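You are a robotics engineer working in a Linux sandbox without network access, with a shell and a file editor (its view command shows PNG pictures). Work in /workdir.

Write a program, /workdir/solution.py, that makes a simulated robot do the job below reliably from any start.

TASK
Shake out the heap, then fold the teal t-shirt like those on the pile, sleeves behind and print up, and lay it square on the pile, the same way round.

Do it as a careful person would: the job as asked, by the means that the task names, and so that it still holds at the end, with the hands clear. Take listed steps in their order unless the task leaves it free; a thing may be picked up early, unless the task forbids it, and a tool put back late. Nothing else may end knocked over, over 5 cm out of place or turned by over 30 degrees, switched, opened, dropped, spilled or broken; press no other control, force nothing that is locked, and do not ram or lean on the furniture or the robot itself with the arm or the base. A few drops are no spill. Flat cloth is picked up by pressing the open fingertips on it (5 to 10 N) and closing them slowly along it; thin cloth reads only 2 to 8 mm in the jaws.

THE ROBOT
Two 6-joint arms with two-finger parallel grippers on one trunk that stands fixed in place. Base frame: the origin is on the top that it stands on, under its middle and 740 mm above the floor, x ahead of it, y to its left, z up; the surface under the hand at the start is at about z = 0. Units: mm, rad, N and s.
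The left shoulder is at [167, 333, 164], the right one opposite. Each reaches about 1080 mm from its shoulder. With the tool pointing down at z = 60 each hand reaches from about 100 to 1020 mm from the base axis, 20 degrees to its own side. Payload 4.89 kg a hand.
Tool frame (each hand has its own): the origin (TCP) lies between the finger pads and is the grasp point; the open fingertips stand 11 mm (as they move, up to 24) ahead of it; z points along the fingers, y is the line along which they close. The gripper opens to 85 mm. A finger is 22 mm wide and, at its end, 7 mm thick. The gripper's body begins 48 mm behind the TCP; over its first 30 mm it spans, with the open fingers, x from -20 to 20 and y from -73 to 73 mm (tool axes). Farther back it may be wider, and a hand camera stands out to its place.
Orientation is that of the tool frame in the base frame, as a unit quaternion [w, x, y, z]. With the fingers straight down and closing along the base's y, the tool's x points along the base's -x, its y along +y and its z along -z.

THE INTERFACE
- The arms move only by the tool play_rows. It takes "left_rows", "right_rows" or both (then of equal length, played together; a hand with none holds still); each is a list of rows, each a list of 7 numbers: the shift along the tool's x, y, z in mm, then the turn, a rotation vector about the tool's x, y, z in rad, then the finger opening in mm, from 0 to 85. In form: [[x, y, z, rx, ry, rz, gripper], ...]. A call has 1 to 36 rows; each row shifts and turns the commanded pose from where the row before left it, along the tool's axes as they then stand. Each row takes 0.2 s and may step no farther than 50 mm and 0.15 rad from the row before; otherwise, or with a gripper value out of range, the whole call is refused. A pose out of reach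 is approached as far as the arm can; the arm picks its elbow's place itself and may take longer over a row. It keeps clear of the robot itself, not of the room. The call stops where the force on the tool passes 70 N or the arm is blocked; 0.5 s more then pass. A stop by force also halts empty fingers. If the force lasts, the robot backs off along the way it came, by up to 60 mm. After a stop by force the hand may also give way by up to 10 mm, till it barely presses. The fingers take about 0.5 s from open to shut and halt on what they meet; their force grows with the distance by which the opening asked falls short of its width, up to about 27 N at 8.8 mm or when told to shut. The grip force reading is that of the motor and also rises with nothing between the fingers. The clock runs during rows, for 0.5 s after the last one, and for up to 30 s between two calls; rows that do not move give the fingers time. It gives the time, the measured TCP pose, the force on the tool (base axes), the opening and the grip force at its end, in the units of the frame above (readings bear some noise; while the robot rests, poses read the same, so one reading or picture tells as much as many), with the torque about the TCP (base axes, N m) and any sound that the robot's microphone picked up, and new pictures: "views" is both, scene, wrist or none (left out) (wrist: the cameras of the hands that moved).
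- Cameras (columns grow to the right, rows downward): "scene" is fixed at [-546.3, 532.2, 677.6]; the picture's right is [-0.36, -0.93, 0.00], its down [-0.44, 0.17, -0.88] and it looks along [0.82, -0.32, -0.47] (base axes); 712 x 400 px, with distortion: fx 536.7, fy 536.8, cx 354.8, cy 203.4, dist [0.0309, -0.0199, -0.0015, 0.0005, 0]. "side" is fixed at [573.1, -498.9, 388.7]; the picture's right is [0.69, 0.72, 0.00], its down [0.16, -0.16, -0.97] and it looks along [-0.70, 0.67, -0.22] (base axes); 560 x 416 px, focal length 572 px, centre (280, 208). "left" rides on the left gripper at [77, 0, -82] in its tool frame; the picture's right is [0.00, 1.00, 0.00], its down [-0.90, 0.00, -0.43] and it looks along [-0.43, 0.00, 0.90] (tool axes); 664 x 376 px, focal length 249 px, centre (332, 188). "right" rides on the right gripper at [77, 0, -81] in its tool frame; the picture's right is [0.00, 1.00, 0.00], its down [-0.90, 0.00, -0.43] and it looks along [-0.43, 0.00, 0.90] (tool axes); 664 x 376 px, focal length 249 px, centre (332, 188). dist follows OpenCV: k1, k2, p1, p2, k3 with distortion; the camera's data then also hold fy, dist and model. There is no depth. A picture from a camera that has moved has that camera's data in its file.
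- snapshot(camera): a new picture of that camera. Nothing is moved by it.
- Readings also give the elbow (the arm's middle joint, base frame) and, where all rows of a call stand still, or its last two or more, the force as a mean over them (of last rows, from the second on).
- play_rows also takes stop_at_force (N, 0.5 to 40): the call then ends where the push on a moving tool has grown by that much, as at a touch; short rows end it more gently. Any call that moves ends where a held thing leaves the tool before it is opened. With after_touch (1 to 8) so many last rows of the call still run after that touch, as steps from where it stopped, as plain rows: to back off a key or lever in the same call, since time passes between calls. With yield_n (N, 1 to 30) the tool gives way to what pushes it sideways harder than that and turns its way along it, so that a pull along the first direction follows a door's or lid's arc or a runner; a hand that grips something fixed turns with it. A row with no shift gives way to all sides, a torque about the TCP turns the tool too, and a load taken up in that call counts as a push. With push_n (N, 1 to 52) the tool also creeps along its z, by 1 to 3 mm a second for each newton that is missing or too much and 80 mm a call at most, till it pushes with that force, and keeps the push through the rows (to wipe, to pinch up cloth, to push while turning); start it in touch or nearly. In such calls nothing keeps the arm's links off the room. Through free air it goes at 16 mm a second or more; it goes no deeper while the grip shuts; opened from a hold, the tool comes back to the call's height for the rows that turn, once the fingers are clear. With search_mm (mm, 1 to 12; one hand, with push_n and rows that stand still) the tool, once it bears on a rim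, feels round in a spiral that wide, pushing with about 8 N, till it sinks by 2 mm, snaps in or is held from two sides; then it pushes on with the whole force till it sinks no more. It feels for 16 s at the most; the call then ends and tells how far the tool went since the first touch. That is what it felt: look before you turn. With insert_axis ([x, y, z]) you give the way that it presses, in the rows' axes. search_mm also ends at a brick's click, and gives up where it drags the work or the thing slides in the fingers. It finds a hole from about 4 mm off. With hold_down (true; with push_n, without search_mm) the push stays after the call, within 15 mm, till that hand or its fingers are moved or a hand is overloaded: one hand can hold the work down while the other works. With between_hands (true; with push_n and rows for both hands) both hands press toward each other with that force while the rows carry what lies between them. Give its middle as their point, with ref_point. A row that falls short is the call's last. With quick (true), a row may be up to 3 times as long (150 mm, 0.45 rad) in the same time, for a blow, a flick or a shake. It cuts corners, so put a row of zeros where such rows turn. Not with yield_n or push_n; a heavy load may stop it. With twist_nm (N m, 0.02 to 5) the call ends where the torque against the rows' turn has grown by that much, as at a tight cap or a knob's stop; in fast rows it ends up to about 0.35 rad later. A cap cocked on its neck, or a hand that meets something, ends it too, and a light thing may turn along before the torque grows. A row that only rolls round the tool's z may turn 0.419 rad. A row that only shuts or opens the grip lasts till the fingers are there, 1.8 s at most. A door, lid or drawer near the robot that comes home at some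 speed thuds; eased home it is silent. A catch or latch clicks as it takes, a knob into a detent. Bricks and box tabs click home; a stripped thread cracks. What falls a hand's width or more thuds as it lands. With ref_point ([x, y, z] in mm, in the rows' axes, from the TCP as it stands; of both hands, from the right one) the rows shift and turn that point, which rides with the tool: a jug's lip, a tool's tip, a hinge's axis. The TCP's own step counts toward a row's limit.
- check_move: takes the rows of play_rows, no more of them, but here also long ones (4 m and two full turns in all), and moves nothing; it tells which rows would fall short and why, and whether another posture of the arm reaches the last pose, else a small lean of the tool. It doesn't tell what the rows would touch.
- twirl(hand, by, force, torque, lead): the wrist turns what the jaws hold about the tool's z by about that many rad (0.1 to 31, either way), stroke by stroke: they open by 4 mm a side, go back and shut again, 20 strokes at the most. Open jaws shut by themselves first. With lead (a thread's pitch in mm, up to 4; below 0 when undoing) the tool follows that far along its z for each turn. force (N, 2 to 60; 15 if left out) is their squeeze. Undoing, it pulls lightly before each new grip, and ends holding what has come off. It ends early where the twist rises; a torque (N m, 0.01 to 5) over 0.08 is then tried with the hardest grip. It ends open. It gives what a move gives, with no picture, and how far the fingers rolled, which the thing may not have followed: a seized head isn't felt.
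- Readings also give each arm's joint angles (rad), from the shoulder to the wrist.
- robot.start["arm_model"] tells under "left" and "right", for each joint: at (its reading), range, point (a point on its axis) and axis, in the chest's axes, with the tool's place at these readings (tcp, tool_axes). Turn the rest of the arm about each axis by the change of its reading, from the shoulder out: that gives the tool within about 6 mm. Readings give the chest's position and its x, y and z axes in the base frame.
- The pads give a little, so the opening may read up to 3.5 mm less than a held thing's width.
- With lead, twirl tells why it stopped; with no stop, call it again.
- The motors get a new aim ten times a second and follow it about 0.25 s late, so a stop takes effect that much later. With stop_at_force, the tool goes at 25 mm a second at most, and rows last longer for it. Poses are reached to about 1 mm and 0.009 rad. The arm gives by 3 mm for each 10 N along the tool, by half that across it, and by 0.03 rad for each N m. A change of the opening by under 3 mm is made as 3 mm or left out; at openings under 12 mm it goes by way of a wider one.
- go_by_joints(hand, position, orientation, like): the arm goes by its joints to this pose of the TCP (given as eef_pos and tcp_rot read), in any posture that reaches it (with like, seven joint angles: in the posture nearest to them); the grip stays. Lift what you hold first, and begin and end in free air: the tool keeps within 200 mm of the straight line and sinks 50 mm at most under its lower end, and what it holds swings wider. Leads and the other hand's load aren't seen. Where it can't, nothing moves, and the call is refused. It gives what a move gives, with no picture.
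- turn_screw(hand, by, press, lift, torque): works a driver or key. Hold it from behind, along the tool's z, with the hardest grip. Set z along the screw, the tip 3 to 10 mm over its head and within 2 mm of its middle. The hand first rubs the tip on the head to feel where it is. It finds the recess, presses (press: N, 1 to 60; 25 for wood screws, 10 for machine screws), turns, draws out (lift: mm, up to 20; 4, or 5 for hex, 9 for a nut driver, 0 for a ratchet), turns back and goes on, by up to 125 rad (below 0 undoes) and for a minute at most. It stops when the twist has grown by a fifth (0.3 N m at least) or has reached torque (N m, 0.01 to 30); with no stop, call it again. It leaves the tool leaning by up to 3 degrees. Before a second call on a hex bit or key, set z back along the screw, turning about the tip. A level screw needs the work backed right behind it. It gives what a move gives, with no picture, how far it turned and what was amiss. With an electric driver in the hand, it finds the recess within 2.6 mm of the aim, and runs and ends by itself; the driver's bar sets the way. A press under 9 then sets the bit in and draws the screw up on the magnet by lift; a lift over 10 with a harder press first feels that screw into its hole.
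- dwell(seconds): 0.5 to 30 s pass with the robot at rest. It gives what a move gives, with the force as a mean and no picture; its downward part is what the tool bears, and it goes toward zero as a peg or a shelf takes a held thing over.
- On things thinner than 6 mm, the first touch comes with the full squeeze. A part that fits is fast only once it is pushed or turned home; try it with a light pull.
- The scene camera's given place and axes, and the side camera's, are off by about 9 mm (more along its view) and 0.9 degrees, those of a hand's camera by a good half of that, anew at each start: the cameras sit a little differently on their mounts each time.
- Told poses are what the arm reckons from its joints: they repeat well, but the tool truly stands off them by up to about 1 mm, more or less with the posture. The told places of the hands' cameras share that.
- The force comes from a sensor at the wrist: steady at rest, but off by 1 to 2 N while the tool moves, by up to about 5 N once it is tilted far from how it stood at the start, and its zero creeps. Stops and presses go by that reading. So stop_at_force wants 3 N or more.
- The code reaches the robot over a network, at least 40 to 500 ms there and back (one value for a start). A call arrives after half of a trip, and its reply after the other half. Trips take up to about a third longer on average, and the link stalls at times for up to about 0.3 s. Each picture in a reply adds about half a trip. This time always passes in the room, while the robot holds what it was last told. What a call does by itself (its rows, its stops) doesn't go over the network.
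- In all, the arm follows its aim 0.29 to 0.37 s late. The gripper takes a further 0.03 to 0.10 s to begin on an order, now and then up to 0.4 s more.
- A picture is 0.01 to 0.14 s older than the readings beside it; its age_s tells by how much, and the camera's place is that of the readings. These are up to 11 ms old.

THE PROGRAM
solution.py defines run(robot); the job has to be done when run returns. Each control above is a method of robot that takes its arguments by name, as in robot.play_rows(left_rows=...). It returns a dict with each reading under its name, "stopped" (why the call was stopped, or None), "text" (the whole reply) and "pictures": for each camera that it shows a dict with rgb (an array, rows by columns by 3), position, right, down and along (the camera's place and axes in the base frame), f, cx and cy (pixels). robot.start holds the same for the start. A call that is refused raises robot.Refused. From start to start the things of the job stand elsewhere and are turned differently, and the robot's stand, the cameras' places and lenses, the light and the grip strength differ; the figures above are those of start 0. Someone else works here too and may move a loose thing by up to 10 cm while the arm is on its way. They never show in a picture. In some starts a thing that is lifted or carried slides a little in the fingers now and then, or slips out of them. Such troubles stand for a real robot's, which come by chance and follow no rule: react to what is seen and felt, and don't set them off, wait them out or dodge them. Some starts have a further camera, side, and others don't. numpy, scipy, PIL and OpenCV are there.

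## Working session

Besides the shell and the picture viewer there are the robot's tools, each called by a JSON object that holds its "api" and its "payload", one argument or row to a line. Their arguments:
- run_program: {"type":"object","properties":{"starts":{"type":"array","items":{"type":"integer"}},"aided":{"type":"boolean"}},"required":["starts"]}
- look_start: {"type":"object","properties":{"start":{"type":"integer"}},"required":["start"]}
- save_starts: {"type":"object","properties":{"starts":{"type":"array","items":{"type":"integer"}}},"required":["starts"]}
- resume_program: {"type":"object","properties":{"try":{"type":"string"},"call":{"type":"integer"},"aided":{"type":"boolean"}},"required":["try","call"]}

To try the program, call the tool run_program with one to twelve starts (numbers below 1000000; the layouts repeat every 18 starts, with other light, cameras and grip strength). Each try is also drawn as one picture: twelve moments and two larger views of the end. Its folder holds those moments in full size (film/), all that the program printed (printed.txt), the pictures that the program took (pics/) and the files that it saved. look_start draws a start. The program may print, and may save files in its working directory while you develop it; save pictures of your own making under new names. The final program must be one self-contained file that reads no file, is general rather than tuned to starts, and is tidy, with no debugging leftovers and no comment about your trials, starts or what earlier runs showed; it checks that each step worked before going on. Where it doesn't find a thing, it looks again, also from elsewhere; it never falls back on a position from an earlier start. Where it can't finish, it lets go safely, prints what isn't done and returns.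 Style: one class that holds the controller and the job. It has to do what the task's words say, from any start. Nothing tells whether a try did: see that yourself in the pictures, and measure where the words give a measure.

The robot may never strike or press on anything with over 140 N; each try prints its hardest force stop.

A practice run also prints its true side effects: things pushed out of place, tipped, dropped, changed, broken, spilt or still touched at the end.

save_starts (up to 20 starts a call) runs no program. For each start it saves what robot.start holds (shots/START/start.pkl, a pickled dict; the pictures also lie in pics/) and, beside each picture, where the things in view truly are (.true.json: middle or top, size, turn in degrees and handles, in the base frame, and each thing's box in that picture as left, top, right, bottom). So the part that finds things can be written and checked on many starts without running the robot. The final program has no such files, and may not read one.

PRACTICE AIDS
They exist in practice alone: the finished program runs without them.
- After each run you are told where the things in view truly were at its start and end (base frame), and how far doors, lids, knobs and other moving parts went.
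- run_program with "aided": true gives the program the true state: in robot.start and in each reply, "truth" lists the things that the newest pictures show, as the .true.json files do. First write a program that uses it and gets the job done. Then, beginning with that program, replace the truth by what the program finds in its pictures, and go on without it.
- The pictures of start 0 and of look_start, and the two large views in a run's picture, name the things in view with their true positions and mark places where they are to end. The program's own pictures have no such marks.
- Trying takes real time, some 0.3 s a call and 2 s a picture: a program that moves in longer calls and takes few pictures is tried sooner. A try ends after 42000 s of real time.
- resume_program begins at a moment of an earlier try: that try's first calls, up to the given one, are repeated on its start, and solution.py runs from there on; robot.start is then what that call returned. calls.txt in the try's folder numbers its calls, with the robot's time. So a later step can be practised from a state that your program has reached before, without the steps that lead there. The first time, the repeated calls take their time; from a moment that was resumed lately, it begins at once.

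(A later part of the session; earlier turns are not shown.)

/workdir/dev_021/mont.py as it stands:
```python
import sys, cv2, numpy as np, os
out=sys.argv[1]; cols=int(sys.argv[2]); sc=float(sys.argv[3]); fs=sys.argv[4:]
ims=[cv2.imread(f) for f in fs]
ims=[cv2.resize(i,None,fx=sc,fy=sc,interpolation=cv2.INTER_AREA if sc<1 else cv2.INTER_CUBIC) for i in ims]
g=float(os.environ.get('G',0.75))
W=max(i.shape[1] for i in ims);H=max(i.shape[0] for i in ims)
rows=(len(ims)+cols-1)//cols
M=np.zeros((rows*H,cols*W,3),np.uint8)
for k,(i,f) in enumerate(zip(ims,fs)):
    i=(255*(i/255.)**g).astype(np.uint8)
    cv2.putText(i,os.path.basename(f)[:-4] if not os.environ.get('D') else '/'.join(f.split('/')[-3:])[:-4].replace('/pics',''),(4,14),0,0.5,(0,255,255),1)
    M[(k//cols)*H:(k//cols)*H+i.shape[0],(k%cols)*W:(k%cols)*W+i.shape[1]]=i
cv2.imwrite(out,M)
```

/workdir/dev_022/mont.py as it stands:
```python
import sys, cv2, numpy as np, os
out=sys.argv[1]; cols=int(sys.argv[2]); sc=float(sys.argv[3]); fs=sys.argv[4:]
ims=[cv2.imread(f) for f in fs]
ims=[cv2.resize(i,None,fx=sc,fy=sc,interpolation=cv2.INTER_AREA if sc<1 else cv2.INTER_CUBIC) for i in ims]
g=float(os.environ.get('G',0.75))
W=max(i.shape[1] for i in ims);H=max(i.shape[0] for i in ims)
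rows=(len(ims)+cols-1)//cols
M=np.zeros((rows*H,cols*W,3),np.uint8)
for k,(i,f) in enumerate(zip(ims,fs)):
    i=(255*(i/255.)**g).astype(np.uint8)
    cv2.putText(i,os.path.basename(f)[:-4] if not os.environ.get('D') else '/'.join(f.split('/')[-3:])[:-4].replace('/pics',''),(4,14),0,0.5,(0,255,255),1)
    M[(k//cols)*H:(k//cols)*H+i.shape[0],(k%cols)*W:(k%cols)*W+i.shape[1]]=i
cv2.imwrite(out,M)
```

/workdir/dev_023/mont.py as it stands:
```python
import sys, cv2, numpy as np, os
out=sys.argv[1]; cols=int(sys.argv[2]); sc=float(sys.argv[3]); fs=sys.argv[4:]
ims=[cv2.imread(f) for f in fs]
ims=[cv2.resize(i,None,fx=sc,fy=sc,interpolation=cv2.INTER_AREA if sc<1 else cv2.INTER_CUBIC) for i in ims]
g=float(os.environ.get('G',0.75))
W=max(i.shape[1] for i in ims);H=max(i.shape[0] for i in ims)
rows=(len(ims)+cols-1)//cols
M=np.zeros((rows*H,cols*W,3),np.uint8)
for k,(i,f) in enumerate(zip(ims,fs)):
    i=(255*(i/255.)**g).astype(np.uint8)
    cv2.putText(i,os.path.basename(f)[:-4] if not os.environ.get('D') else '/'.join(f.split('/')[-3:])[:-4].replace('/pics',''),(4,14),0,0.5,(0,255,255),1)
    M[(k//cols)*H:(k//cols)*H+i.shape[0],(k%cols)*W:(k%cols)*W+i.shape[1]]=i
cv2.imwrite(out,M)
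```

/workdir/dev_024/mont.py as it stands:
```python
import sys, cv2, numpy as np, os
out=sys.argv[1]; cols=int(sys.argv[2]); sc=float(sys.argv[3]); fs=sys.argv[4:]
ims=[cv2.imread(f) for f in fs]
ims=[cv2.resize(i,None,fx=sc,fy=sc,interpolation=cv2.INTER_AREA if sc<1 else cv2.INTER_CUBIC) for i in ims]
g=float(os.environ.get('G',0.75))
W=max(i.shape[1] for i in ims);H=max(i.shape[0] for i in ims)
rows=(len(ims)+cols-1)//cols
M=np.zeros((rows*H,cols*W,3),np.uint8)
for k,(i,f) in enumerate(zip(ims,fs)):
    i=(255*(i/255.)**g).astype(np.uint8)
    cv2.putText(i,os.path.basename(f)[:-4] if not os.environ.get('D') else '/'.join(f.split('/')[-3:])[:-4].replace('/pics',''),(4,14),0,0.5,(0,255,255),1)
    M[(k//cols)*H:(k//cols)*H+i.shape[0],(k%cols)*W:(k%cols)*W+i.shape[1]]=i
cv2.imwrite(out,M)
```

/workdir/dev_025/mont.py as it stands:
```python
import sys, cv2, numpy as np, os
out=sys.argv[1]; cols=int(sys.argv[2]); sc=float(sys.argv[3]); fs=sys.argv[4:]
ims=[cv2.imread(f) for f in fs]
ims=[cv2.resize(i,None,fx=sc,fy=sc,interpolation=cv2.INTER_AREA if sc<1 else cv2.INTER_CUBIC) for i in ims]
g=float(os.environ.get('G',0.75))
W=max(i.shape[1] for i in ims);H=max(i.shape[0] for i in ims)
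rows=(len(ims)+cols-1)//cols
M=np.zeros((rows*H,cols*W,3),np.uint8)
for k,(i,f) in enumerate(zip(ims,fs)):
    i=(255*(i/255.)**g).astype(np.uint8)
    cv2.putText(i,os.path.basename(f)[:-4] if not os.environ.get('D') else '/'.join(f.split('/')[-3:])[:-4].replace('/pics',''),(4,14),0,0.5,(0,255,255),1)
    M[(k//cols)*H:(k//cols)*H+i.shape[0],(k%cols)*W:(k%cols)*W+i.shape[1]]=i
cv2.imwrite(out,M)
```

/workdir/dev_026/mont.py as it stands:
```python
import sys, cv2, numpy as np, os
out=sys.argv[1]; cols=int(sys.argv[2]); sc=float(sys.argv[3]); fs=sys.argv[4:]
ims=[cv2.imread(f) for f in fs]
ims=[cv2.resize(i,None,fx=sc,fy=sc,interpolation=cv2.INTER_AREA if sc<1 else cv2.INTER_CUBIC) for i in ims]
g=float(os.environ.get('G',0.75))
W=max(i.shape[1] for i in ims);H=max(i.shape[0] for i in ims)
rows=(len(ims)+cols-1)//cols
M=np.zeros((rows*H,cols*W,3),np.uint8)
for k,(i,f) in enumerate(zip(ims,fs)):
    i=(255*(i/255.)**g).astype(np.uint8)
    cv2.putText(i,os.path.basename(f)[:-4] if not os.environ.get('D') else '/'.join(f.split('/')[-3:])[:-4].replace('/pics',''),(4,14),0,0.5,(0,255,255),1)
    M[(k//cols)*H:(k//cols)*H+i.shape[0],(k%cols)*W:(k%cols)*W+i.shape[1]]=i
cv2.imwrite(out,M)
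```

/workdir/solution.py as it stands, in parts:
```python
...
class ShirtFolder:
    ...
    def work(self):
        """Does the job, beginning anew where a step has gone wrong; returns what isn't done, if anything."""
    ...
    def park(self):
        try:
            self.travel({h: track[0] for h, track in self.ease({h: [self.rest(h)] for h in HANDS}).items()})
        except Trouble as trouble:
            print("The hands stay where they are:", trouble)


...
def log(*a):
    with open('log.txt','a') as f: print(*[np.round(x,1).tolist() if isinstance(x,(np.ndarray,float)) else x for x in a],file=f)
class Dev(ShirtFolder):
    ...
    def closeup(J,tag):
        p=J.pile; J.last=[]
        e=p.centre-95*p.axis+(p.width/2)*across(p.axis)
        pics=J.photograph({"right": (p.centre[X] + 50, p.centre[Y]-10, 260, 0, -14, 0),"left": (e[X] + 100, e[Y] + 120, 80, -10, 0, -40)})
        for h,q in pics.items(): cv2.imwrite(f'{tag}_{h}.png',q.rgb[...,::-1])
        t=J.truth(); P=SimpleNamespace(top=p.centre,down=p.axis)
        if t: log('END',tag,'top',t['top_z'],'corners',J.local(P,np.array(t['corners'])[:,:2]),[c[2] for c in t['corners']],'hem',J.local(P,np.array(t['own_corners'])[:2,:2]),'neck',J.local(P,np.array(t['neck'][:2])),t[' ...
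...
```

```bash
cd /workdir; cat dev/d_job.py dev/z_run.py
```

```text
    # ------------------------------------------------------------------ shaking out and spreading

    def shake(self, hands):
        high = {h: self.pose(h) for h in hands}
        self.play({h: [self.vary(high[h], (0, 0, dz)) for dz in (-115, 0, -115, 0)] for h in hands}, step=149, check=False)
        self.check_hold()

    def shake_out(self, view):
        """Shakes out a bunched shirt by the corner that juts out most, or by another if that has been tried."""
        centre, whim = view.cells.mean(0), 0.01 * self.repeats("shake") ** 2
        corners = sorted(view.corners, key=lambda c: c.share - 0.0012 * apart(c.point, centre) + 0.2 * self.was_held(c) + whim * self.random.normal())
        rim = [self.rim_point(view, point) for point in view.rim[::max(len(view.rim) // 8, 1)]]
        return self.draw_out([self.corner_spot(corner, 17, 45) for corner in corners + rim])

    def draw_out(self, spots):
        """Lifts the shirt at the first of these spots that is in reach, shakes it and draws it out across the table."""

        def sequel(shut, spot_of):
            (hand, grasp), = shut.items()
            yaw = grasp[YAW] + 0.6 * wrap(90 * SIDE[hand] - bearing(spot_of[hand].outward))
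            return {hand: [self.vary(grasp, (0, 0, 60)), [max(grasp[X], 330), grasp[Y], 300, grasp[YAW], 0, 0, 0], *self.trail(hand, yaw)]}

        plan = next(filter(None, (self.plan_grasp([spot], sequel) for spot in spots)), None)
        if plan is None:
            return False
        (hand, track), = plan.tracks.items()
        self.pinch(plan)
        self.play({hand: track[:3]}, step=90)
        self.shake([hand])
        self.play({hand: track[3:]}, step=70)
        self.held = [self.pose(hand)[:2]]
        self.release({hand: np.array([0.0, 8 * SIDE[hand]])})
        return True

    def lay_out(self, view, corners, end=None, go=(1.0, 0.0), length=470.0, sided=False):
        """Lifts the shirt by two corners, shakes it and lays it down, drawing it along `go` till they are at `end`.

        If `sided`, the first corner comes to lie on the left of `go`. Returns False if this is out of reach.
        """
        spots, go = [self.corner_spot(corner) for corner in corners], np.array(go)
        end = np.array([min(self.wall - 65, 680), self.middle]) if end is None else end
        line = across(go) if go[X] > 0.5 else -across(go)
        start, span = (spots[0].point + spots[1].point) / 2, apart(spots[0].point, spots[1].point)
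        centre = np.array([np.clip(end[X] - 240 * go[X], 400, 450), end[Y] - 160 * go[Y]])

        def sequel(shut, spot_of):
            first, last = wrap(bearing(spot_of["left"].point - spot_of["right"].point), 90), wrap(bearing(line), 90)
            if abs(first - 90) > 125 or (sided and spot_of["left" if go[X] > 0.5 else "right"] is not spots[0]):
                return None
            tracks = {h: [self.vary(shut[h], z=60)] for h in HANDS}
            for hand, grasp in shut.items():
                twist = 0.8 * wrap(first + 90 * (1 - SIDE[hand]) - bearing(spot_of[hand].outward))
                for part, z in ((0.15, 190), (0.4, 330), (0.7, 440), (1, 510)):
                    place = start + (centre - start) * part + SIDE[hand] * span / 2 * heading(first + (last - first) * part)
                    tracks[hand].append([*place, z, grasp[YAW] + (last - first + twist) * part, *grasp[LEAN] * (1 - part), 0])
                tracks[hand].append([*(place + end - centre), self.clutter_top + 20, tracks[hand][-1][YAW], 0, 0, 0])
            return tracks

        plan = self.plan_grasp(spots, sequel)
        if plan is None:
            return False
        self.pinch(plan)
        self.play({h: track[:-1] for h, track in plan.tracks.items()}, step=80)
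        self.check_hold()
        self.span = self.stretch(line)
        self.shake(HANDS)
        ends = {h: np.array([*(end + SIDE[h] * (self.span - 13) / 2 * line), 12, plan.tracks[h][-1][YAW], 0, 0, 0]) for h in HANDS}
        # Cloth that is let go while stretched snaps back and curls up, so the hands close in at the end.
        tracks = self.lay_track(ends, go, length, drag=40, tail=70, give=11)
        if any(track[-3][Z] > self.clutter_top for track in tracks.values()):
            self.play({h: track[:-2] for h, track in tracks.items()}, step=48)
            self.play({h: track[-2:] for h, track in tracks.items()}, step=6, turn=8, stop_at_force=10)
        else:
            self.play(tracks, step=62)
        self.held = [self.pose(h)[:2] for h in HANDS]
        self.release({h: 14 * unit(go + SIDE[h] * line * np.clip(self.lookup(self.free, place) / 14 - 2, -1, 0.7))
                      for h, place in zip(HANDS, self.held)})
        return True

    def stretch(self, line):
        """Draws the hands apart till the cloth between them is taut, and returns how far apart they are."""
        now = self.poses()
        for reach in np.arange((620 - apart(now["left"], now["right"])) / 2, 5, -20):
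            tracks = {h: [self.vary(now[h], SIDE[h] * reach * line)] for h in HANDS}
            if self.clearance(self.complete(tracks)) > -5:
                self.play(tracks, step=10, turn=8, check=False, stop_at_force=3)
                break
        self.check_hold()
        return apart(self.pose("left"), self.pose("right"))

    def lay_track(self, ends, go, length, drag, tail, give=0.0):
        """Waypoints that let hanging cloth down, bottom first, and draw it along `go` till the hands are at `ends`.

        The last `tail` mm are flat, but a hand that passes near other things keeps above them and comes down
        steeply. At the very end each hand closes in by `give`.
        """
        top, inward = min(self.pose(h)[Z] - ends[h][Z] for h in HANDS), unit(ends["right"][:2] - ends["left"][:2])
        backs = np.arange(0, 135, 5)
        lanes = {h: np.minimum.accumulate(self.lookup(self.free, ends[h][:2] - np.outer(backs, go))) for h in HANDS}
        hurdles = {h: self.clutter_top + 20 - ends[h][Z] for h in HANDS if lanes[h][-1] < 26 and ends[h][Z] < self.clutter_top}
        tail = min([tail] + [1.25 * backs[lanes[h] > 14].max(initial=0) for h in hurdles])
        for short, slack in sorted(itertools.product((0, 0.04, 0.08, 0.13, 0.2, 0.3, 0.45), (0, 12, 30, 60)), key=lambda pair: 100 * pair[0] + pair[1]):
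            run, tracks = length + drag - length * short, {}
            for hand in HANDS:
                first, last = np.array([run, min(length + 3, run + 50, top)]), np.array([tail, hurdles.get(hand, 0.45 * tail)])
                stations = [(run, top), *(first + (last - first) * part for part in (0, 0.3, 0.65, 1)), 0.15 * last]
                track = [self.vary(ends[hand], (*(SIDE[hand] * slack * inward - go * back), up)) for back, up in stations]
                for pose in track * bool(give):
                    pose[:2] += SIDE[hand] * inward * max(210 - apart(pose, self.base[hand]), 0)
                tracks[hand] = track + [self.vary(ends[hand], SIDE[hand] * max(slack, give) * inward)]
                for pose in tracks[hand][-2:] * (hand in hurdles):
                    pose[:2] += SIDE[hand] * inward * np.clip(24 - slack - lanes[hand][0], 0, 25)
            tracks = self.ease(tracks)
            if self.clearance(self.complete(tracks)) > -3 and self.permitted(tracks):
                return tracks
        raise Trouble("no room to lay the shirt down")

    def open_further(self, view):
        """Lays the shirt out by the two corners that promise to open it most."""
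        bunched, ranked = view.area < 80000, []
        for a, b in itertools.combinations(view.corners, 2):
            span = apart(a.point, b.point)
            share = ((view.cells - a.point) @ across(b.point - a.point) > 0).mean()
            score = min(span, 600 if bunched else 380) / 200 - 4 * (a.share + b.share) + 0.12 * self.random.normal()
            score -= (1.0 if bunched else 4.0) * min(share, 1 - share) + 0.2 * (self.was_held(a) + self.was_held(b))
            if span > 170 and not (self.was_held(a) and self.was_held(b)):
                ranked.append((score, a, b))
        return any(self.lay_out(view, pair) for _, *pair in sorted(ranked, key=lambda entry: -entry[0])[:5])

    def lay_by_diagonal(self, view, hem):
        """Hangs the shirt up by its better cuff and a corner of the hem, so that the other sleeve falls free."""
        cuffs = self.find_cuffs(view, hem)
        side = min(cuffs, key=lambda side: apart(cuffs[side].point, self.landmark(hem, CUFF, side)) + 400 * cuffs[side].share)
        return any(self.lay_out(view, [cuffs[a * side], hem.corners[b * side]]) for a, b in ((1, -1), (1, 1), (-1, 1)))

    def lay_by_cuffs(self, view, cuffs, flip, face_up):
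        """Hangs the shirt up by both cuffs and lays it down again; the flap comes on top if it is turned over as `flip` says.

        It goes to the site if it then lies on its front and the arms can turn it that far. Else it is laid
        crosswise, from where either hand can take either cuff.
        """
        middle = np.array([min(self.wall - 50, 720) - OUTLINE[CUFF, 1], self.middle])
        crosswise = [(middle + 135 * heading(angle), heading(angle), turn) for turn in (flip, not flip) for angle in (-90, 90)]
        if face_up == flip:
            self.choose_site()
            self.tried_sites.append(self.site)
            straight = self.world(self.site, (138, 0)), -self.site.down, flip
        else:
            straight = np.array([min(self.wall - 168, 605), self.middle]), heading(0), flip
        return any(self.lay_out(view, [cuffs[1], cuffs[-1]][::1 if turn else -1], end, go, 365, sided=True)
                   for end, go, turn in [straight] + crosswise)

    def lay_by_sleeve(self, view, sleeve):
        """Takes the shirt by the cuff of a flat sleeve and by whatever lies where the other cuff should."""
        place = self.landmark(sleeve, CUFF, -sleeve.side)
        cuffs = {sleeve.side: sleeve.cuff, -sleeve.side: self.corner_near(view, place, 130) or self.rim_point(view, place)}
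        return apart(cuffs[1].point, cuffs[-1].point) > 300 and self.lay_by_cuffs(view, cuffs, True, self.print_up(view, sleeve))

    def unfold(self, flap):
        """Turns the flap of the shoulders, which lies on top of the body, forward onto the table."""
        down = across(unit(flap.crease[-1] - flap.crease[1]))
        spots = [self.edge_spot(edge - 3 * down, down, 1, 26, beyond=0.0, floor=3 * LAYER) for edge in flap.edges.values()]
        return self.fold(spots, [spot.point - down * (2 * (spot.point - flap.crease[1]) @ down + 15) for spot in spots], 10, wipe=19)

    def remedies(self, view, sleeves, hem):
        """Steps, best first, that bring the shirt nearer to lying flat on its front at the site."""
        if hem:
            cuffs, flap, face_up = self.find_cuffs(view, hem), self.find_flap(view, hem), self.print_up(view, hem)
            on_top = bool(flap and flap.on_top)
            if min(side * self.local(hem, cuff.point)[1] for side, cuff in cuffs.items()) > 228:
                if on_top and (face_up or self.at_site(hem)):
                    yield "unfold", partial(self.unfold, flap)
                yield "cuffs", partial(self.lay_by_cuffs, view, cuffs, not on_top, face_up)
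        for sleeve in sleeves:
            yield "cuffs", partial(self.lay_by_sleeve, view, sleeve)
        if hem:
            yield "diagonal", partial(self.lay_by_diagonal, view, hem)
        if view.area > 60000 or apart(view.rim[::8, None], view.rim).max() > 330 or len(self.held) == 1:
            yield "open", partial(self.open_further, view)
        yield "shake", partial(self.shake_out, view)

    def repeats(self, name):
        """How often in a row this step has been tried; unfolding doesn't break a row of others."""
        steps = [step for step in self.history if step == name or step != "unfold"]
        return len(list(itertools.takewhile(name.__eq__, reversed(steps))))

    def improve(self, view, sleeves, hem):
        """Does the best step that is in reach and hasn't been tried too often; the heap is shaken out first."""
        limits = {"unfold": 3, "cuffs": 6 if self.span > CUFF_SPAN else 2, "diagonal": 2, "open": 3, "shake": 99}
        for name, step in self.remedies(view, sleeves, hem):
            if self.repeats(name) < limits[name] and (self.history or name == "shake"):
                self.history.append(name)
                if step():
                    return
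                self.history.pop()
        raise Trouble("the shirt lies out of reach")

    def at_site(self, shirt):
        return apart(self.world(shirt, (240, 0)), self.world(self.site, (240, 0))) < 60 and shirt.down @ self.site.down > 0.95

    def lies_ready(self, view, shirt):
        off = self.misfit(view, shirt)
        flat = off.missing < 9000 and off.missing_middle < 2200 and off.excess < 3500
        return flat and self.at_site(shirt) and not self.print_up(view, shirt)

    def spread(self):
        """Works on the shirt till it lies smooth on its front at the site; returns how it then lies."""
        mishaps = 0
        while self.has_time() and mishaps < 6:
            view = self.look()
            try:
                hem = self.find_hem(view)
                sleeves = self.find_sleeves(view, hem)
                if sleeves or hem:
                    shirt = self.find_shirt(view, sleeves + [hem] * bool(hem))
                    if self.lies_ready(view, shirt) and not self.repeats("fold"):
                        self.history.append("fold")
                        return view, self.centred(view, shirt)
                self.improve(view, sleeves, hem)
                mishaps = 0
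            except MISHAPS as trouble:
                mishaps += 1
                self.recover(trouble)
        raise Trouble("the shirt could not be spread out")

    # ------------------------------------------------------------------ folding

    def fold(self, spots, targets, drop, wipe=16.0):
        """Pinches at the two spots and carries each over, in an arch, to its target. Returns False if this is out of reach."""

        def sequel(shut, spot_of):
            tracks = {}
            for hand, grasp in shut.items():
                which = int(spot_of[hand] is spots[1])
                trip, away = targets[which] - spots[which].point, unit(spots[which].point - spots[1 - which].point)
                tracks[hand] = []
                for part, rise in ((0.04, 0.2), (0.27, 0.62), (0.5, 0.8), (0.73, 0.62), (0.93, 0.22), (1, 0)):
                    place = grasp[:2] + trip * part + 2 * away * min(1, 3 * rise)
                    z = grasp[Z] + 3 + (drop - 3 - grasp[Z]) * part + rise * np.linalg.norm(trip) / 2
                    tracks[hand].append([*place, z, grasp[YAW], *(grasp[LEAN] * (1 - part) - unit(trip) * 20 * part), 0])
            return tracks

        plan = self.plan_grasp(spots, sequel)
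        if plan is None:
            return False
        self.pinch(plan)
        self.play(plan.tracks, step=42, turn=12)
        self.check_hold()
        self.release({h: wipe * unit(targets[0] - spots[0].point) for h in HANDS})
        return True

    def fold_side(self, view, shirt, side):
        """Folds one side of the shirt, sleeve and all, onto its back, a little narrower towards the hem.

        Where other things leave the fingers no room at the very edge, they pinch farther in.
        """
        u, v = (self.local(shirt, view.rim) * [1, side]).T
        cuff, hem, outward, choices = u[(v - 0.2 * u).argmax()], u[(v + 1.5 * u).argmax()], side * across(shirt.down), []
        for places, insets in (((cuff + 14, cuff + 36, cuff + 58), (0, 12, 24, 36)), ((hem - 22, hem - 50), (0, 10, 20))):
            edges = [self.world(shirt, self.reach(view, shirt, (place, 0), (0, side))) for place in places]
            spots = [self.edge_spot(edge - inset * outward, outward, 2, 26 - min(inset / 2, 8)) for inset in insets for edge in edges]
            choices.append([spot for spot in spots if any(len(self.grasp_options(h, spot)[0]) for h in HANDS)][:4])
        for spots in itertools.product(*choices):
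            targets = [self.world(shirt, self.local(shirt, spot.point) * [1, -1] + [0, side * (self.pile.width - less)])
                       for spot, less in zip(spots, (6, 16))]
            if self.fold(spots, targets, 14):
                return True
        return False

    def end_spots(self, view, shirt, way, layers, depth):
        """Where to take the folded shirt at the two corners of its end towards `way`, down (1) or up (-1)."""
        u = np.percentile(way * self.local(shirt, view.cells)[:, 0], 80) * way
        sides = [self.reach(view, shirt, (u, 0), (0, side), 16)[1] - 24 * side for side in (1, -1)]
        return [self.edge_spot(self.world(shirt, self.reach(view, shirt, (u, v), (way, 0))), way * shirt.down, layers, depth) for v in sides]

    def fold_half(self, view, shirt):
        """Folds the hem up onto the shoulders; near the wall the hands stand more upright, as for fewer layers."""
        targets = [self.world(shirt, (12, self.local(shirt, spot.point)[1])) for spot in self.end_spots(view, shirt, -1, 4, 30)]
        return any(self.fold(self.end_spots(view, shirt, 1, layers, 30), targets, 20) for layers in (4, 3, 2))

    def persist(self, step, view, shirt, limits):
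        """Does a step on the shirt, trying again as long as a failed try leaves it lying as it was."""
        before = self.misfit(view, shirt, **limits)
        for tries_left in (2, 1, 0):
            try:
                if step(view, shirt):
                    return
                raise Trouble("the shirt lies out of reach")
            except Trouble as trouble:
                self.recover(trouble)
                view = self.look()
                off = self.misfit(view, shirt, **limits)
                if not tries_left or off.missing_middle > before.missing_middle + 1500 or off.missing > 10000 or off.excess > 4000:
                    raise

    def fold_and_stack(self, view, shirt):
        """Folds both sides in and the hem up, checking the outline after each fold, and lays the shirt on the pile."""
        half, limits, flat = self.pile.width / 2 - 2, {}, self.misfit(view, shirt)
        for step, limit in ((partial(self.fold_side, side=1), {"left": half}), (partial(self.fold_side, side=-1), {"right": half}),
                            (self.fold_half, {"length": LENGTH / 2 - 6})):
            self.persist(step, view, shirt, limits)
            view = self.look()
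            limits.update(limit)
            off = self.misfit(view, shirt, **limits)
            if off.missing_middle > 3000 + flat.missing_middle / 2 or off.excess > (4000 if len(limits) < 2 else 2000):
                raise Trouble("a fold has come out askew")
        self.measure_pile(self.pile.centre)
        self.map_table()
        self.persist(self.put_on_pile, view, shirt, limits)

    # ------------------------------------------------------------------ stacking

    def put_on_pile(self, view, shirt):
        """Lifts the folded shirt by its fold and lays it on the pile, print up. Returns False if this is out of reach."""
        pile = self.pile
        spots = self.end_spots(view, shirt, 1, 8, 36)
        block = self.rectangle(view.mask, shirt.down)
        start, span = (spots[0].point + spots[1].point) / 2, apart(spots[0].point, spots[1].point)
        inward, go = across(unit(spots[0].point - spots[1].point)), -pile.axis
        inset, aside = (block.centre - start) @ np.column_stack([inward, across(inward)])
        turn = wrap(bearing(go) + bearing(-block.axis) - 2 * bearing(inward))
        turned = heading(bearing(inward) + turn)
        # The last stroke draws the shirt along a little, and it must not come to touch an arm's foot.
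        short = 5 + np.clip(105 - min(apart(self.box(pile), foot).min() for foot in self.base.values()), 0, 8)
        end, length = pile.centre + (inset - short) * turned - aside * across(turned), inset + block.length / 2
        high, lean, span = pile.top + length + 45, self.least_lean(end + 25 * go, span), span - 3

        def sequel(shut, spot_of):
            first = wrap(bearing(spot_of["left"].point - spot_of["right"].point), 90)
            lifted, over = start + inward * length * 0.7, end - go * length * 0.6
            stations = [(start + inward * 12, 45, 0, 0), ((start + lifted) / 2, high * 0.55, 0, 0.3), (lifted, high, 0, 0.6),
                        ((lifted + over) / 2, high, 0.5, 0.8), (over, high, 1, 1), (end, pile.top + 21, 1, 1)]
            return {h: [[*(place + SIDE[h] * span / 2 * heading(first + turn * part)), z, grasp[YAW] + turn * part,
                         *(grasp[LEAN] * (1 - tilt) + lean * go * tilt), 0] for place, z, part, tilt in stations]
                    for h, grasp in shut.items()}

        plan = self.plan_grasp(spots, sequel)
        if plan is None:
            return False
        self.pinch(plan)
        self.play({h: track[:3] for h, track in plan.tracks.items()}, step=55, turn=14)
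        self.check_hold()
        self.play({h: track[3:4] for h, track in plan.tracks.items()}, step=55, turn=14)
        ends = {h: np.array([*track[-1][:YAW], plan.grasps[h][YAW] + turn, *(lean * go), 0]) for h, track in plan.tracks.items()}
        tracks = self.lay_track(ends, go, length, drag=15, tail=45)
        self.play({h: track[:1] for h, track in tracks.items()}, step=55, turn=14)
        self.check_hold()
        self.play({h: track[1:] for h, track in tracks.items()}, step=42, turn=12)
        with suppress(Trouble):
            self.smooth_off(go)
        self.let_go()
        return True

    def least_lean(self, place, span):
        """How far the fingers of both hands have to point towards the pile's folded end for the arms to have room there."""
        axis, leans = self.pile.axis, np.arange(-20, 31, 5)
        poses = {h: np.array([[*(place + SIDE[h] * span / 2 * across(axis)), self.pile.top + 30, bearing(axis) - 90 * SIDE[h], *(-lean * axis), 30]
                              for lean in leans]) for h in HANDS}
        return leans[np.argmax(np.minimum(self.room(poses).min(0), 0) - leans / 2)]

    def smooth_off(self, go):
        """Opens the fingers and strokes them off over the fold, which takes out the groove that they leave."""
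        tracks = {h: [] for h in HANDS}
        for (hand, pose), (way, z) in itertools.product(self.poses().items(), ((4, 18), (11, 16), (21, 16), (30, 19), (26, 42))):
            lean, waypoint = pose[LEAN] @ go, self.vary(pose, go * way, grip=self.width(hand) + 20)
            waypoint[LEAN] += go * (lean * way / 100 if lean > 0 else -lean * min(way / 13, 1))
            waypoint[Z] = self.pile.top + z + np.abs(self.rotations(waypoint)[0, Z, :2]) @ [10, waypoint[GRIP] / 2 + 4]
            tracks[hand].append(waypoint)
        self.play(self.ease(tracks, wanted=2), step=45, turn=8, check=False)

    def view_top(self):
        """The shirt on top of the pile, with its cells and the error in its print's place in the pile's frame."""
        pile, top = self.pile, self.view_block(self.pile.centre)
        if top is None or top.top - pile.top < 8 or top.printed < 0.7 * pile.printed:
            raise Trouble("the shirt doesn't lie on the pile with its print up")
        frame = SimpleNamespace(top=pile.centre, down=pile.axis)
        top.cells, top.shift = self.local(frame, top.cells), self.local(frame, top.mark) - [pile.length / 2 - PRINT_DEPTH, 0]
        return top

    def draw_taut(self, place, way):
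        """Sets the fingertips lightly on the shirt, `place` beyond the pile's middle, and draws them by `way` towards the collar."""
        pile = self.pile
        above = self.ease({h: [[*(pile.centre + place * pile.axis + 66 * SIDE[h] * across(pile.axis)), pile.top + 48,
                                bearing(pile.axis) - 90 * SIDE[h], 0, 0, 14]] for h in HANDS})
        self.travel({h: track[0] for h, track in above.items()})
        self.touch_down({h: self.vary(track[0], z=pile.top + 9) for h, track in above.items()}, 3)
        self.play({h: [self.vary(pose, (*pile.axis * way * part, z)) for part, z in ((0.5, 0), (1, 0), (1.1, 8), (1.1, 45))]
                   for h, pose in self.poses().items()}, step=30, turn=8, check=False)

    def square_up(self):
        """Draws the shirt's collar level with the pile's edge, and makes sure that the shirt lies square with the pile."""
        pile, top = self.pile, self.view_top()
        for places in ((-35, 60), (60,)):
            short = pile.length / 2 + 7 - np.percentile(top.cells[:, 0], 99.7)
            short = np.clip(-top.shift[0] - 3, short, short + 5)
            if short > 3.5:
                for place in places:
                    self.draw_taut(place, min(short + 7, 15))
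                top = self.view_top()
        overhang = np.percentile(np.abs(top.cells), 99.7, axis=0) - [pile.length / 2, pile.width / 2]
        if overhang.max() > 22 or np.abs(top.shift).max() > 23 or top.fill < 0.88 or abs(wrap(bearing(top.axis) - bearing(pile.axis))) > 9:
            raise Trouble("the shirt doesn't lie square on the pile")

    def clear_pile(self):
        """Draws the shirt off the pile if it lies there."""
        pile = self.pile
        for first in (-40, 10, -70):
            top = self.view_block(pile.centre)
            if top and top.top - pile.top < 10 and abs(top.printed / pile.printed - 1) < 0.25:
                return
            places = [SimpleNamespace(point=pile.centre + (first + way) * pile.axis, outward=pile.axis) for way in (0, 30, 60)]
            try:
                self.draw_out([self.corner_spot(place, 0, 50, self.clutter_top + 10) for place in places])
            except Trouble as trouble:
                self.recover(trouble)

    # ------------------------------------------------------------------ the job

    def has_time(self, needed=0.0):
        return self.state["time_s"] + needed < PATIENCE

    def recover(self, trouble):
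        print("Trying again:", trouble)
        self.held = []
        self.let_go()

    def work(self):
        """Does the job, beginning anew where a step has gone wrong; returns what isn't done, if anything."""
        for _ in range(8):
            try:
                if self.site is None:
                    self.survey()
                else:
                    self.clear_pile()
                self.fold_and_stack(*self.spread())
                self.square_up()
                return None
            except MISHAPS as trouble:
                undone = f"the shirt doesn't lie folded on the pile ({trouble})"
                self.recover(trouble)
                if not self.has_time(150):
                    break
        return undone

    def park(self):
        try:
            self.travel({h: track[0] for h, track in self.ease({h: [self.rest(h)] for h in HANDS}).items()})
        except Trouble as trouble:
            print("The hands stay where they are:", trouble)


def run(robot):
    folder = ShirtFolder(robot)
    undone = folder.work()
    folder.park()
    print(f"Not done: {undone}." if undone else "The shirt lies folded on the pile.")
```

```bash
cd /workdir; cat dev/dev.py dev/x1.py dev/build.sh dev/final.sh
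```

```text
# =========================== development only ===========================
import os, time, pickle, traceback, glob
START = int(os.getcwd().split('start')[-1].split('_')[0]) if 'start' in os.getcwd() else -1
def log(*a):
    with open('log.txt','a') as f: print(*[np.round(x,1).tolist() if isinstance(x,(np.ndarray,float)) else x for x in a],file=f)
class Dev(ShirtFolder):
    T0=time.time(); k=0
    def __init__(self,robot):
        super().__init__(robot); self.label=''; self.last=[]; self.marks=[]; self.story=[]
    def truth(self):
        for t in self.state.get('truth',[]):
            if t['name']=='teal t-shirt': return t
    def send(self,**call):
        super().send(**call); L=self.state
        log('#%d t=%.1f w=%d'%(self.robot._n-1,L['time_s'],time.time()-self.T0),(L['stopped'] or '').split(';')[0][:40],*[f"{h[0]}:{self.pose(h)[:6].round(1).tolist()} F{L[h+'_ft_force']} M{L[h+'_torque']} g{L[h+'_grip_width']}".replace(', ',',').replace('.0,',',') for h in HANDS],*[l[:140] for l in L['text'].split('\n') if 'reach' in l or 'sound' in l or 'leant' in l])
        t=self.truth()
        if t: log('   T',*[str(np.round(x).astype(int).tolist()).replace(', ',',') for x in (t['own_corners'],t['neck'])],t['lies_open'],t['top_z'])
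    def photograph(self,goals):
        p=super().photograph(goals); self.last+=list(p.values()); return p
    def dump(self,label,**extra):
        self.k+=1
        pics=[dict(rgb=p.rgb,position=p.place,right=p.axes[:,0],down=p.axes[:,1],along=p.axes[:,2],f=p.f,cx=p.centre[0],cy=p.centre[1],shoulders=p.shoulders) for p in self.last[-6:]]
        keep={k:v for k,v in vars(self).items() if k not in ('robot','state','last','free','clutter','seen')}; keep['clutter']=np.packbits(self.clutter)
        pickle.dump(dict(pics=pics,truth=self.state.get('truth'),call=self.robot._n-1,label=label,self=keep,**extra),open('look%02d.pkl'%self.k,'wb')); log('dump',self.k,label); self.last=[]
    def note(self,**extra):
        f='look%02d.pkl'%self.k
        if os.path.exists(f):
            d=pickle.load(open(f,'rb'))
            for k,v in extra.items(): d[k]=d.get(k,[])+v
            pickle.dump(d,open(f,'wb'))
    def restore(self,f):
        d=pickle.load(open(f,'rb')); vars(self).update(d['self']); self.clutter=np.unpackbits(self.clutter)[:GRID_X.size].reshape(GRID_X.shape)>0
        self.map_table(); return d
    def look(self):
        self.last=[]; v=super().look(); self.dump(self.label,mask=np.packbits(v.mask),ink=v.ink); t=self.truth() or {}
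        log('LOOK area',v.area,'open',t.get('lies_open'),'top',t.get('top_z'),'ink',len(v.ink)); return v
    def pinch(self,plan,*a,**k):
        log('PINCH',*[(h,p.round().astype(int).tolist()) for h,p in plan.grasps.items()]); self.note(marks=[p[:2] for p in plan.grasps.values()]); super().pinch(plan,*a,**k)
    def recover(self,t):
        log('TROUBLE',str(t) if isinstance(t,Trouble) else traceback.format_exc()); print('T:',str(t)[:24],end='|'); self.label+='!'; self.story.append('!'); self.held=[]; self.let_go()
    def find_hem(self,v):
        h=super().find_hem(v); log('hem',h and (round(h.misfit),h.top.round().tolist(),round(bearing(h.down)))); return h
    def find_sleeves(self,v,h):
        s=super().find_sleeves(v,h); log('sleeves',[(x.side,round(x.score,2),x.cuff.point.tolist()) for x in s]); return s
    def find_shirt(self,v,g):
        s=super().find_shirt(v,g); log('shirt',s.top,round(bearing(s.down)),round(s.score,2))
        if s.score>0.45: self.note(lines=[self.world(s,np.vstack([OUTLINE,OUTLINE[::-1]*[1,-1]]))])
        self.frame=s; return s
    def misfit(self,v,s,**k):
        o=super().misfit(v,s,**k); log('misfit',list(k),o.missing,o.missing_middle,o.excess)
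        if k: log('edges',*[[round(self.reach(v,s,np.array([u,0]),np.array([0,side]))[1]) for u in (40,120,200,350,450) if u<k.get('length',500)] for side in (1,-1)])
        if 'length' in k:
            b=self.rectangle(v.mask,s.down); t=self.truth(); log('block',b.length,b.width,round(b.fill,2),*([self.local(s,np.array(t['own_corners'])[:,:2]),self.local(s,np.array(t['neck'][:2])),t['top_z']] if t else []))
        return o
    def find_flap(self,v,h):
        f=super().find_flap(v,h); log('flap',f and (bool(f.on_top),[self.local(h,p).round().tolist() for p in (*f.crease.values(),*f.edges.values())]),'up',self.print_up(v,h)); return f
    def least_lean(self,*a):
        self.L=super().least_lean(*a); log('LEAN',self.L); return self.L
    def lay_track(self,ends,go,length,**k):
        t=super().lay_track(ends,go,length,**k); self.ran=round(apart(t['left'][0],t['left'][-1])); self.info=getattr(self,'info','')+' w%d t%d z%d,%d'%(apart(ends['left'],ends['right'])-apart(t['left'][-3],t['right'][-3]),apart(t['left'][-3],t['left'][-2])/.85,t['left'][-3][Z],t['right'][-3][Z]); log('run',self.ran,'of',round(length),self.info[self.info.rfind(' w'):]); return t
    def permitted(self,t):
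        ok=super().permitted(t)
        if not ok: log('NOT PERMITTED')
        return ok
    def choose_site(J):
        super().choose_site(); p=J.pile; log('pile',p.centre,bearing(p.axis),p.length,p.width,p.top,'wall',J.wall,'site',J.site.top,bearing(J.site.down),'middle',J.middle)
    def view_top(self):
        self.last=[]
        try: return super().view_top()
        finally: self.dump('end',lines=[self.box(self.pile)])
    def view_block(self,near):
        b=super().view_block(near); p=self.pile
        if p and b:
            P=SimpleNamespace(top=p.centre,down=p.axis)
            log('placing rise',b.top-p.top,'printed %.2f fill %.2f'%(b.printed/p.printed,b.fill),'ext',np.percentile(self.local(P,b.cells),(0.3,99.7),axis=0).T.round().ravel(),'mark',self.local(P,b.mark),'turn',wrap(bearing(b.axis)-bearing(p.axis)))
        return b
    def closeup(J,tag):
        p=J.pile; J.last=[]
        e=p.centre-95*p.axis+(p.width/2)*across(p.axis)
        pics=J.photograph({"right": (p.centre[X] + 50, p.centre[Y]-10, 260, 0, -14, 0),"left": (e[X] + 100, e[Y] + 120, 80, -10, 0, -40)})
        for h,q in pics.items(): cv2.imwrite(f'{tag}_{h}.png',q.rgb[...,::-1])
        t=J.truth(); P=SimpleNamespace(top=p.centre,down=p.axis)
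        if t: log('END',tag,'top',t['top_z'],'corners',J.local(P,np.array(t['corners'])[:,:2]),[c[2] for c in t['corners']],'hem',J.local(P,np.array(t['own_corners'])[:2,:2]),'neck',J.local(P,np.array(t['neck'][:2])),t['neck'][2])
def _wrap(name,short):
    def f(self,*a,**k):
        log('>>',name); self.label=short; r=getattr(ShirtFolder,name)(self,*a,**k)
        if r is not False: self.story.append(short)
        return r
    setattr(Dev,name,f)
for _n,_s in (('draw_out','shake'),('open_further','open'),('lay_by_cuffs','cuffs'),('lay_by_diagonal','diag'),('unfold','unfold'),('fold_side','fold'),('fold_half','half'),('put_on_pile','pile'),('draw_taut','taut')): _wrap(_n,_s)
PATIENCE=800
_es=ShirtFolder.edge_spot; _fs=Dev.fold_side
def fold_side(J,view,shirt,side):
    extra={109:20,110:10,112:20,113:10,123:20}.get(START,0)*(side==1 and 'fold' not in J.story); log('EXTRA',extra)
    J.edge_spot=lambda edge,out,layers,depth,**k:_es(edge-extra*out*(depth==26),out,layers,depth-min(extra/2,8)*(depth==26),**k)
    try: return _fs(J,view,shirt,side)
    finally: del J.edge_spot
Dev.fold_side=fold_side
def run(robot):
    J=Dev(robot)
    try:
        u=J.work(); log('RESULT',u); print(str(u)[-40:],end=' ')
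        if u is None: J.closeup('a')
        J.park()
    except Exception: log(traceback.format_exc()); print('CRASH')
    print(*J.story)
cd /workdir; cat dev/a_arm.py dev/b_see.py dev/c_shirt.py dev/d_job.py dev/dev.py dev/$1.py > solution.py
cd /workdir; cat dev/a_arm.py dev/b_see.py dev/c_shirt.py dev/d_job.py dev/z_run.py > solution.py
```

View /workdir/tmp/m.png

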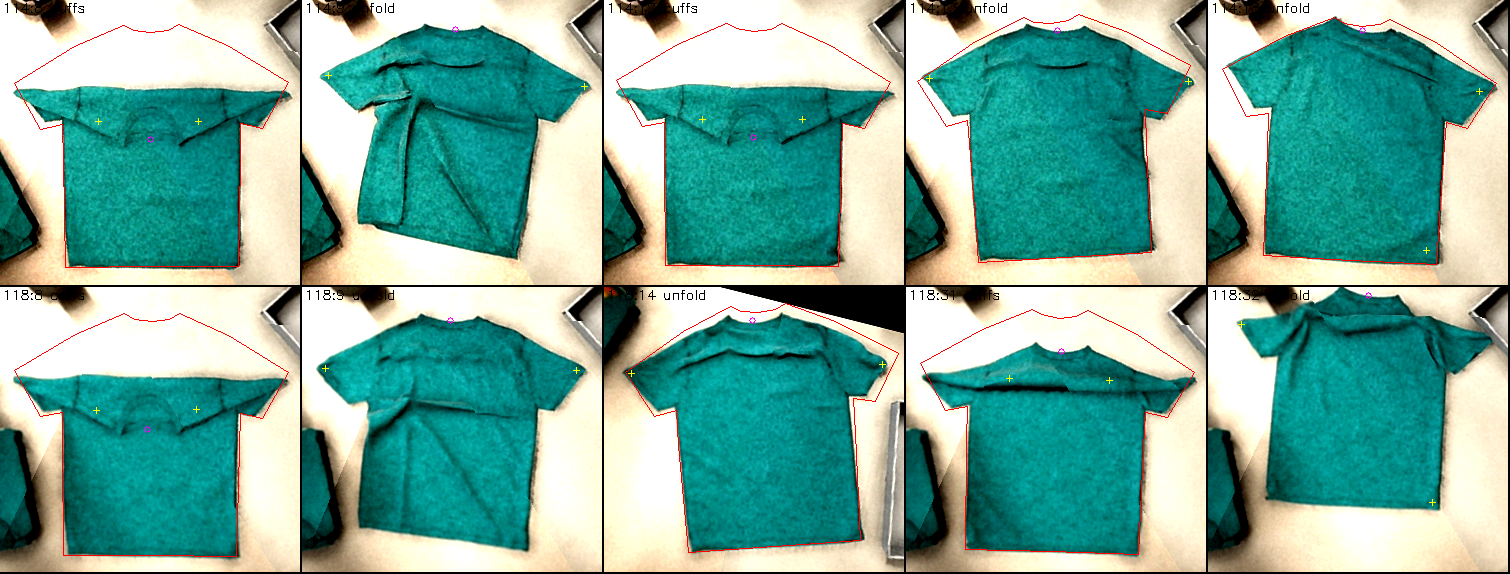

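```bash
cd /workdir; D=1 python3 dev/mont.py tmp/m.png 2 1.1 runs/033_start113/a_right.png runs/033_start113/a_left.png runs/033_start113/b_right.png runs/033_start113/b_left.png; ls runs/033_start113
```

```text
a_left.png
a_right.png
b_left.png
b_right.png
calls.txt
film
film.png
log.txt
look14.pkl
look15.pkl
pics
printed.txt
solution.py
```

View /workdir/tmp/m.png

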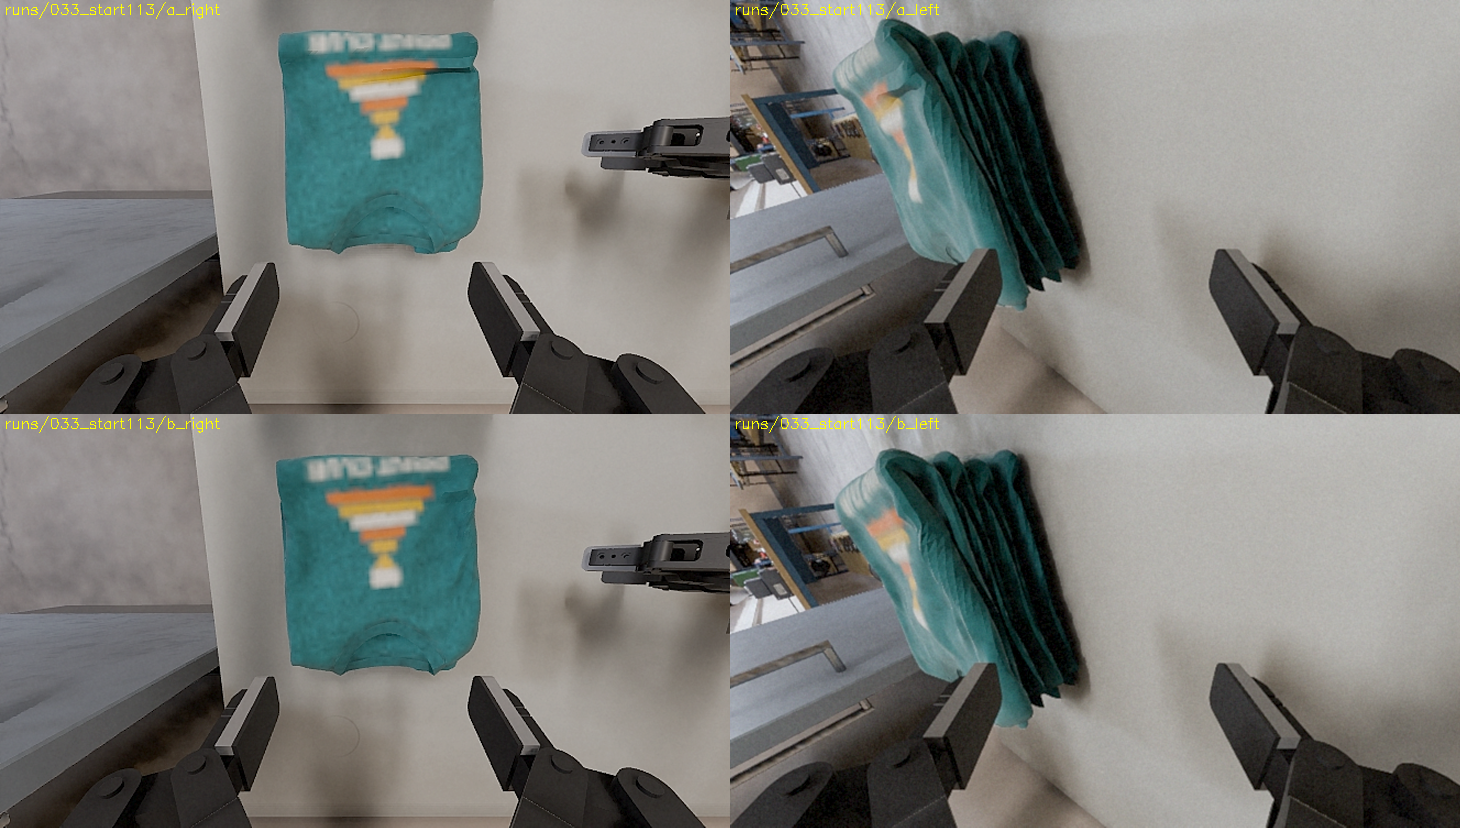

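```bash
cd /workdir; cat > dev/x1.py <<'E'
PATIENCE=800
def run(robot):
    J=Dev(robot)
    try:
        u=J.work(); log('RESULT',u); print(str(u)[-40:],end=' ')
        if u is None: J.closeup('a')
        J.park()
    except Exception: log(traceback.format_exc()); print('CRASH')
    print(*J.story)
E
sh dev/build.sh x1; python3 -c "import ast;ast.parse(open('solution.py').read())"; cat dev/unf.py; cat tmp/dry3.py | head -60; cp -r dev dev_034
```

```text
import sys,glob,re
for r in sys.argv[1:]:
  for d in sorted(glob.glob(f'/workdir/runs/{r}_start*')):
    L=open(d+'/log.txt').read().split('\n')
    for i,l in enumerate(L):
        if l.startswith('>> unfold'):
            prev=[x for x in L[:i] if x.startswith('flap')][-1]; k=[x for x in L[:i] if x.startswith('dump')][-1].split()[1]
            j=i+1; rows=[]; res=''
            while j<len(L) and not L[j].startswith('>>'):
                if L[j].startswith('#'): rows.append(L[j])
                if L[j].startswith('misfit'): res+=L[j][9:]
                if L[j].startswith('TROUBLE'): res+=L[j][7:30]
                if L[j].startswith('LOOK'): res+=' A'+L[j].split()[2][:-5]
                j+=1
            g=[re.findall(r' g(-?[\d.]+)',x) for x in rows]
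            P=[re.findall(r'[lr]:\[([^\]]*)\] F\[([^\]]*)\]',x) for x in rows]
            n=next((a for a,x in enumerate(g) if float(x[0])<20),None)
            if n is None: continue
            z=[[p[0].split(',')[2] for p in P[a]] for a in (n-1,n)]; fz=[[p[1].split(',')[2] for p in P[a]] for a in (n-1,n)]
            lean=[p[0].split(',')[4:] for p in P[n]]
            print(d[-2:],k,'g',g[n],g[min(n+1,len(g)-1)],'z',z,'F',fz,'lean',lean,'|',res,'|',prev[6:18],prev[-5:],sep=' ')
import sys; A=sys.argv[1:]; sys.argv=['x']; sys.path.insert(0,'/workdir/tmp')
from dry2 import *
TEE=np.array([(122,274),(205,222),(199,178),(484,173),(484,-173),(199,-178),(205,-222),(122,-274)],float)
def tee(J,end,go,uv=TEE):
    sh=NS(top=np.array(end)+122*np.array(go),down=-np.array(go)); v=mkview(J,sh.top,bearing(sh.down),uv); return v,sh,J.find_cuffs(v,sh)
Dev.stretch=lambda J,line:556
_lo=Dev.lay_out
def lay_out(J,v,c,end=None,go=(1,0),*a,**k):
    ok=_lo(J,v,c,end,go,*a,**k)
    if ok: J.info+=' go%d'%bearing(go); J.lastlay=(end,np.array(go))
    return ok
Dev.lay_out=lay_out
def lay(J,r,name,src,flip,up,uv=TEE):
    v,sh,c=tee(J,*src,uv); J.lastlay=None
    step(J,r,name,lambda:J.lay_by_cuffs(v,c,flip,up)); return J.lastlay
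def unf(J,r,src):
    v,sh,c=tee(J,*src); fl=NS(crease={s:J.world(sh,(122,90*s)) for s in (1,-1)},edges={s:J.world(sh,(220,90*s)) for s in (1,-1)})
    step(J,r,'unfold',lambda:J.unfold(fl))
if __name__=='__main__':
  for s in map(int,A[1].split(',')):
    r,J=setup(s); sh=J.site; print('\ns',s,'site',J.site.top,round(bearing(J.site.down)),'free',*[round(float(J.lookup(J.free,J.landmark(sh,CUFF,k)))) for k in (1,-1)],end='')
    far=(np.array([min(J.wall-65,680),J.middle]),heading(0))
    if 'k' in A[0]: site=lay(J,r,'AK',far,True,True); site and unf(J,r,site)
    if 'a' in A[0]: a=lay(J,r,'AF',far,False,True); a and unf(J,r,a); a and lay(J,r,'>site',a,True,True,TEMPL)
    if 'c' in A[0]:
        c=lay(J,r,'BK',far,False,False); c and lay(J,r,'>site',c,True,True)
        c=lay(J,r,'BF',far,True,False); c and unf(J,r,c); c and lay(J,r,'>site',c,True,True,TEMPL)
    suite(J,r,A[0])
    if 'x' in A[0]:
        Dev.closeup=lambda J,t:None; step(J,r,'pat',lambda:pat(J)); step(J,r,'clear',lambda:J.draw_out([J.corner_spot(NS(point=J.pile.centre-10*J.pile.axis,outward=J.pile.axis),0,50,72)]))
  print()
```

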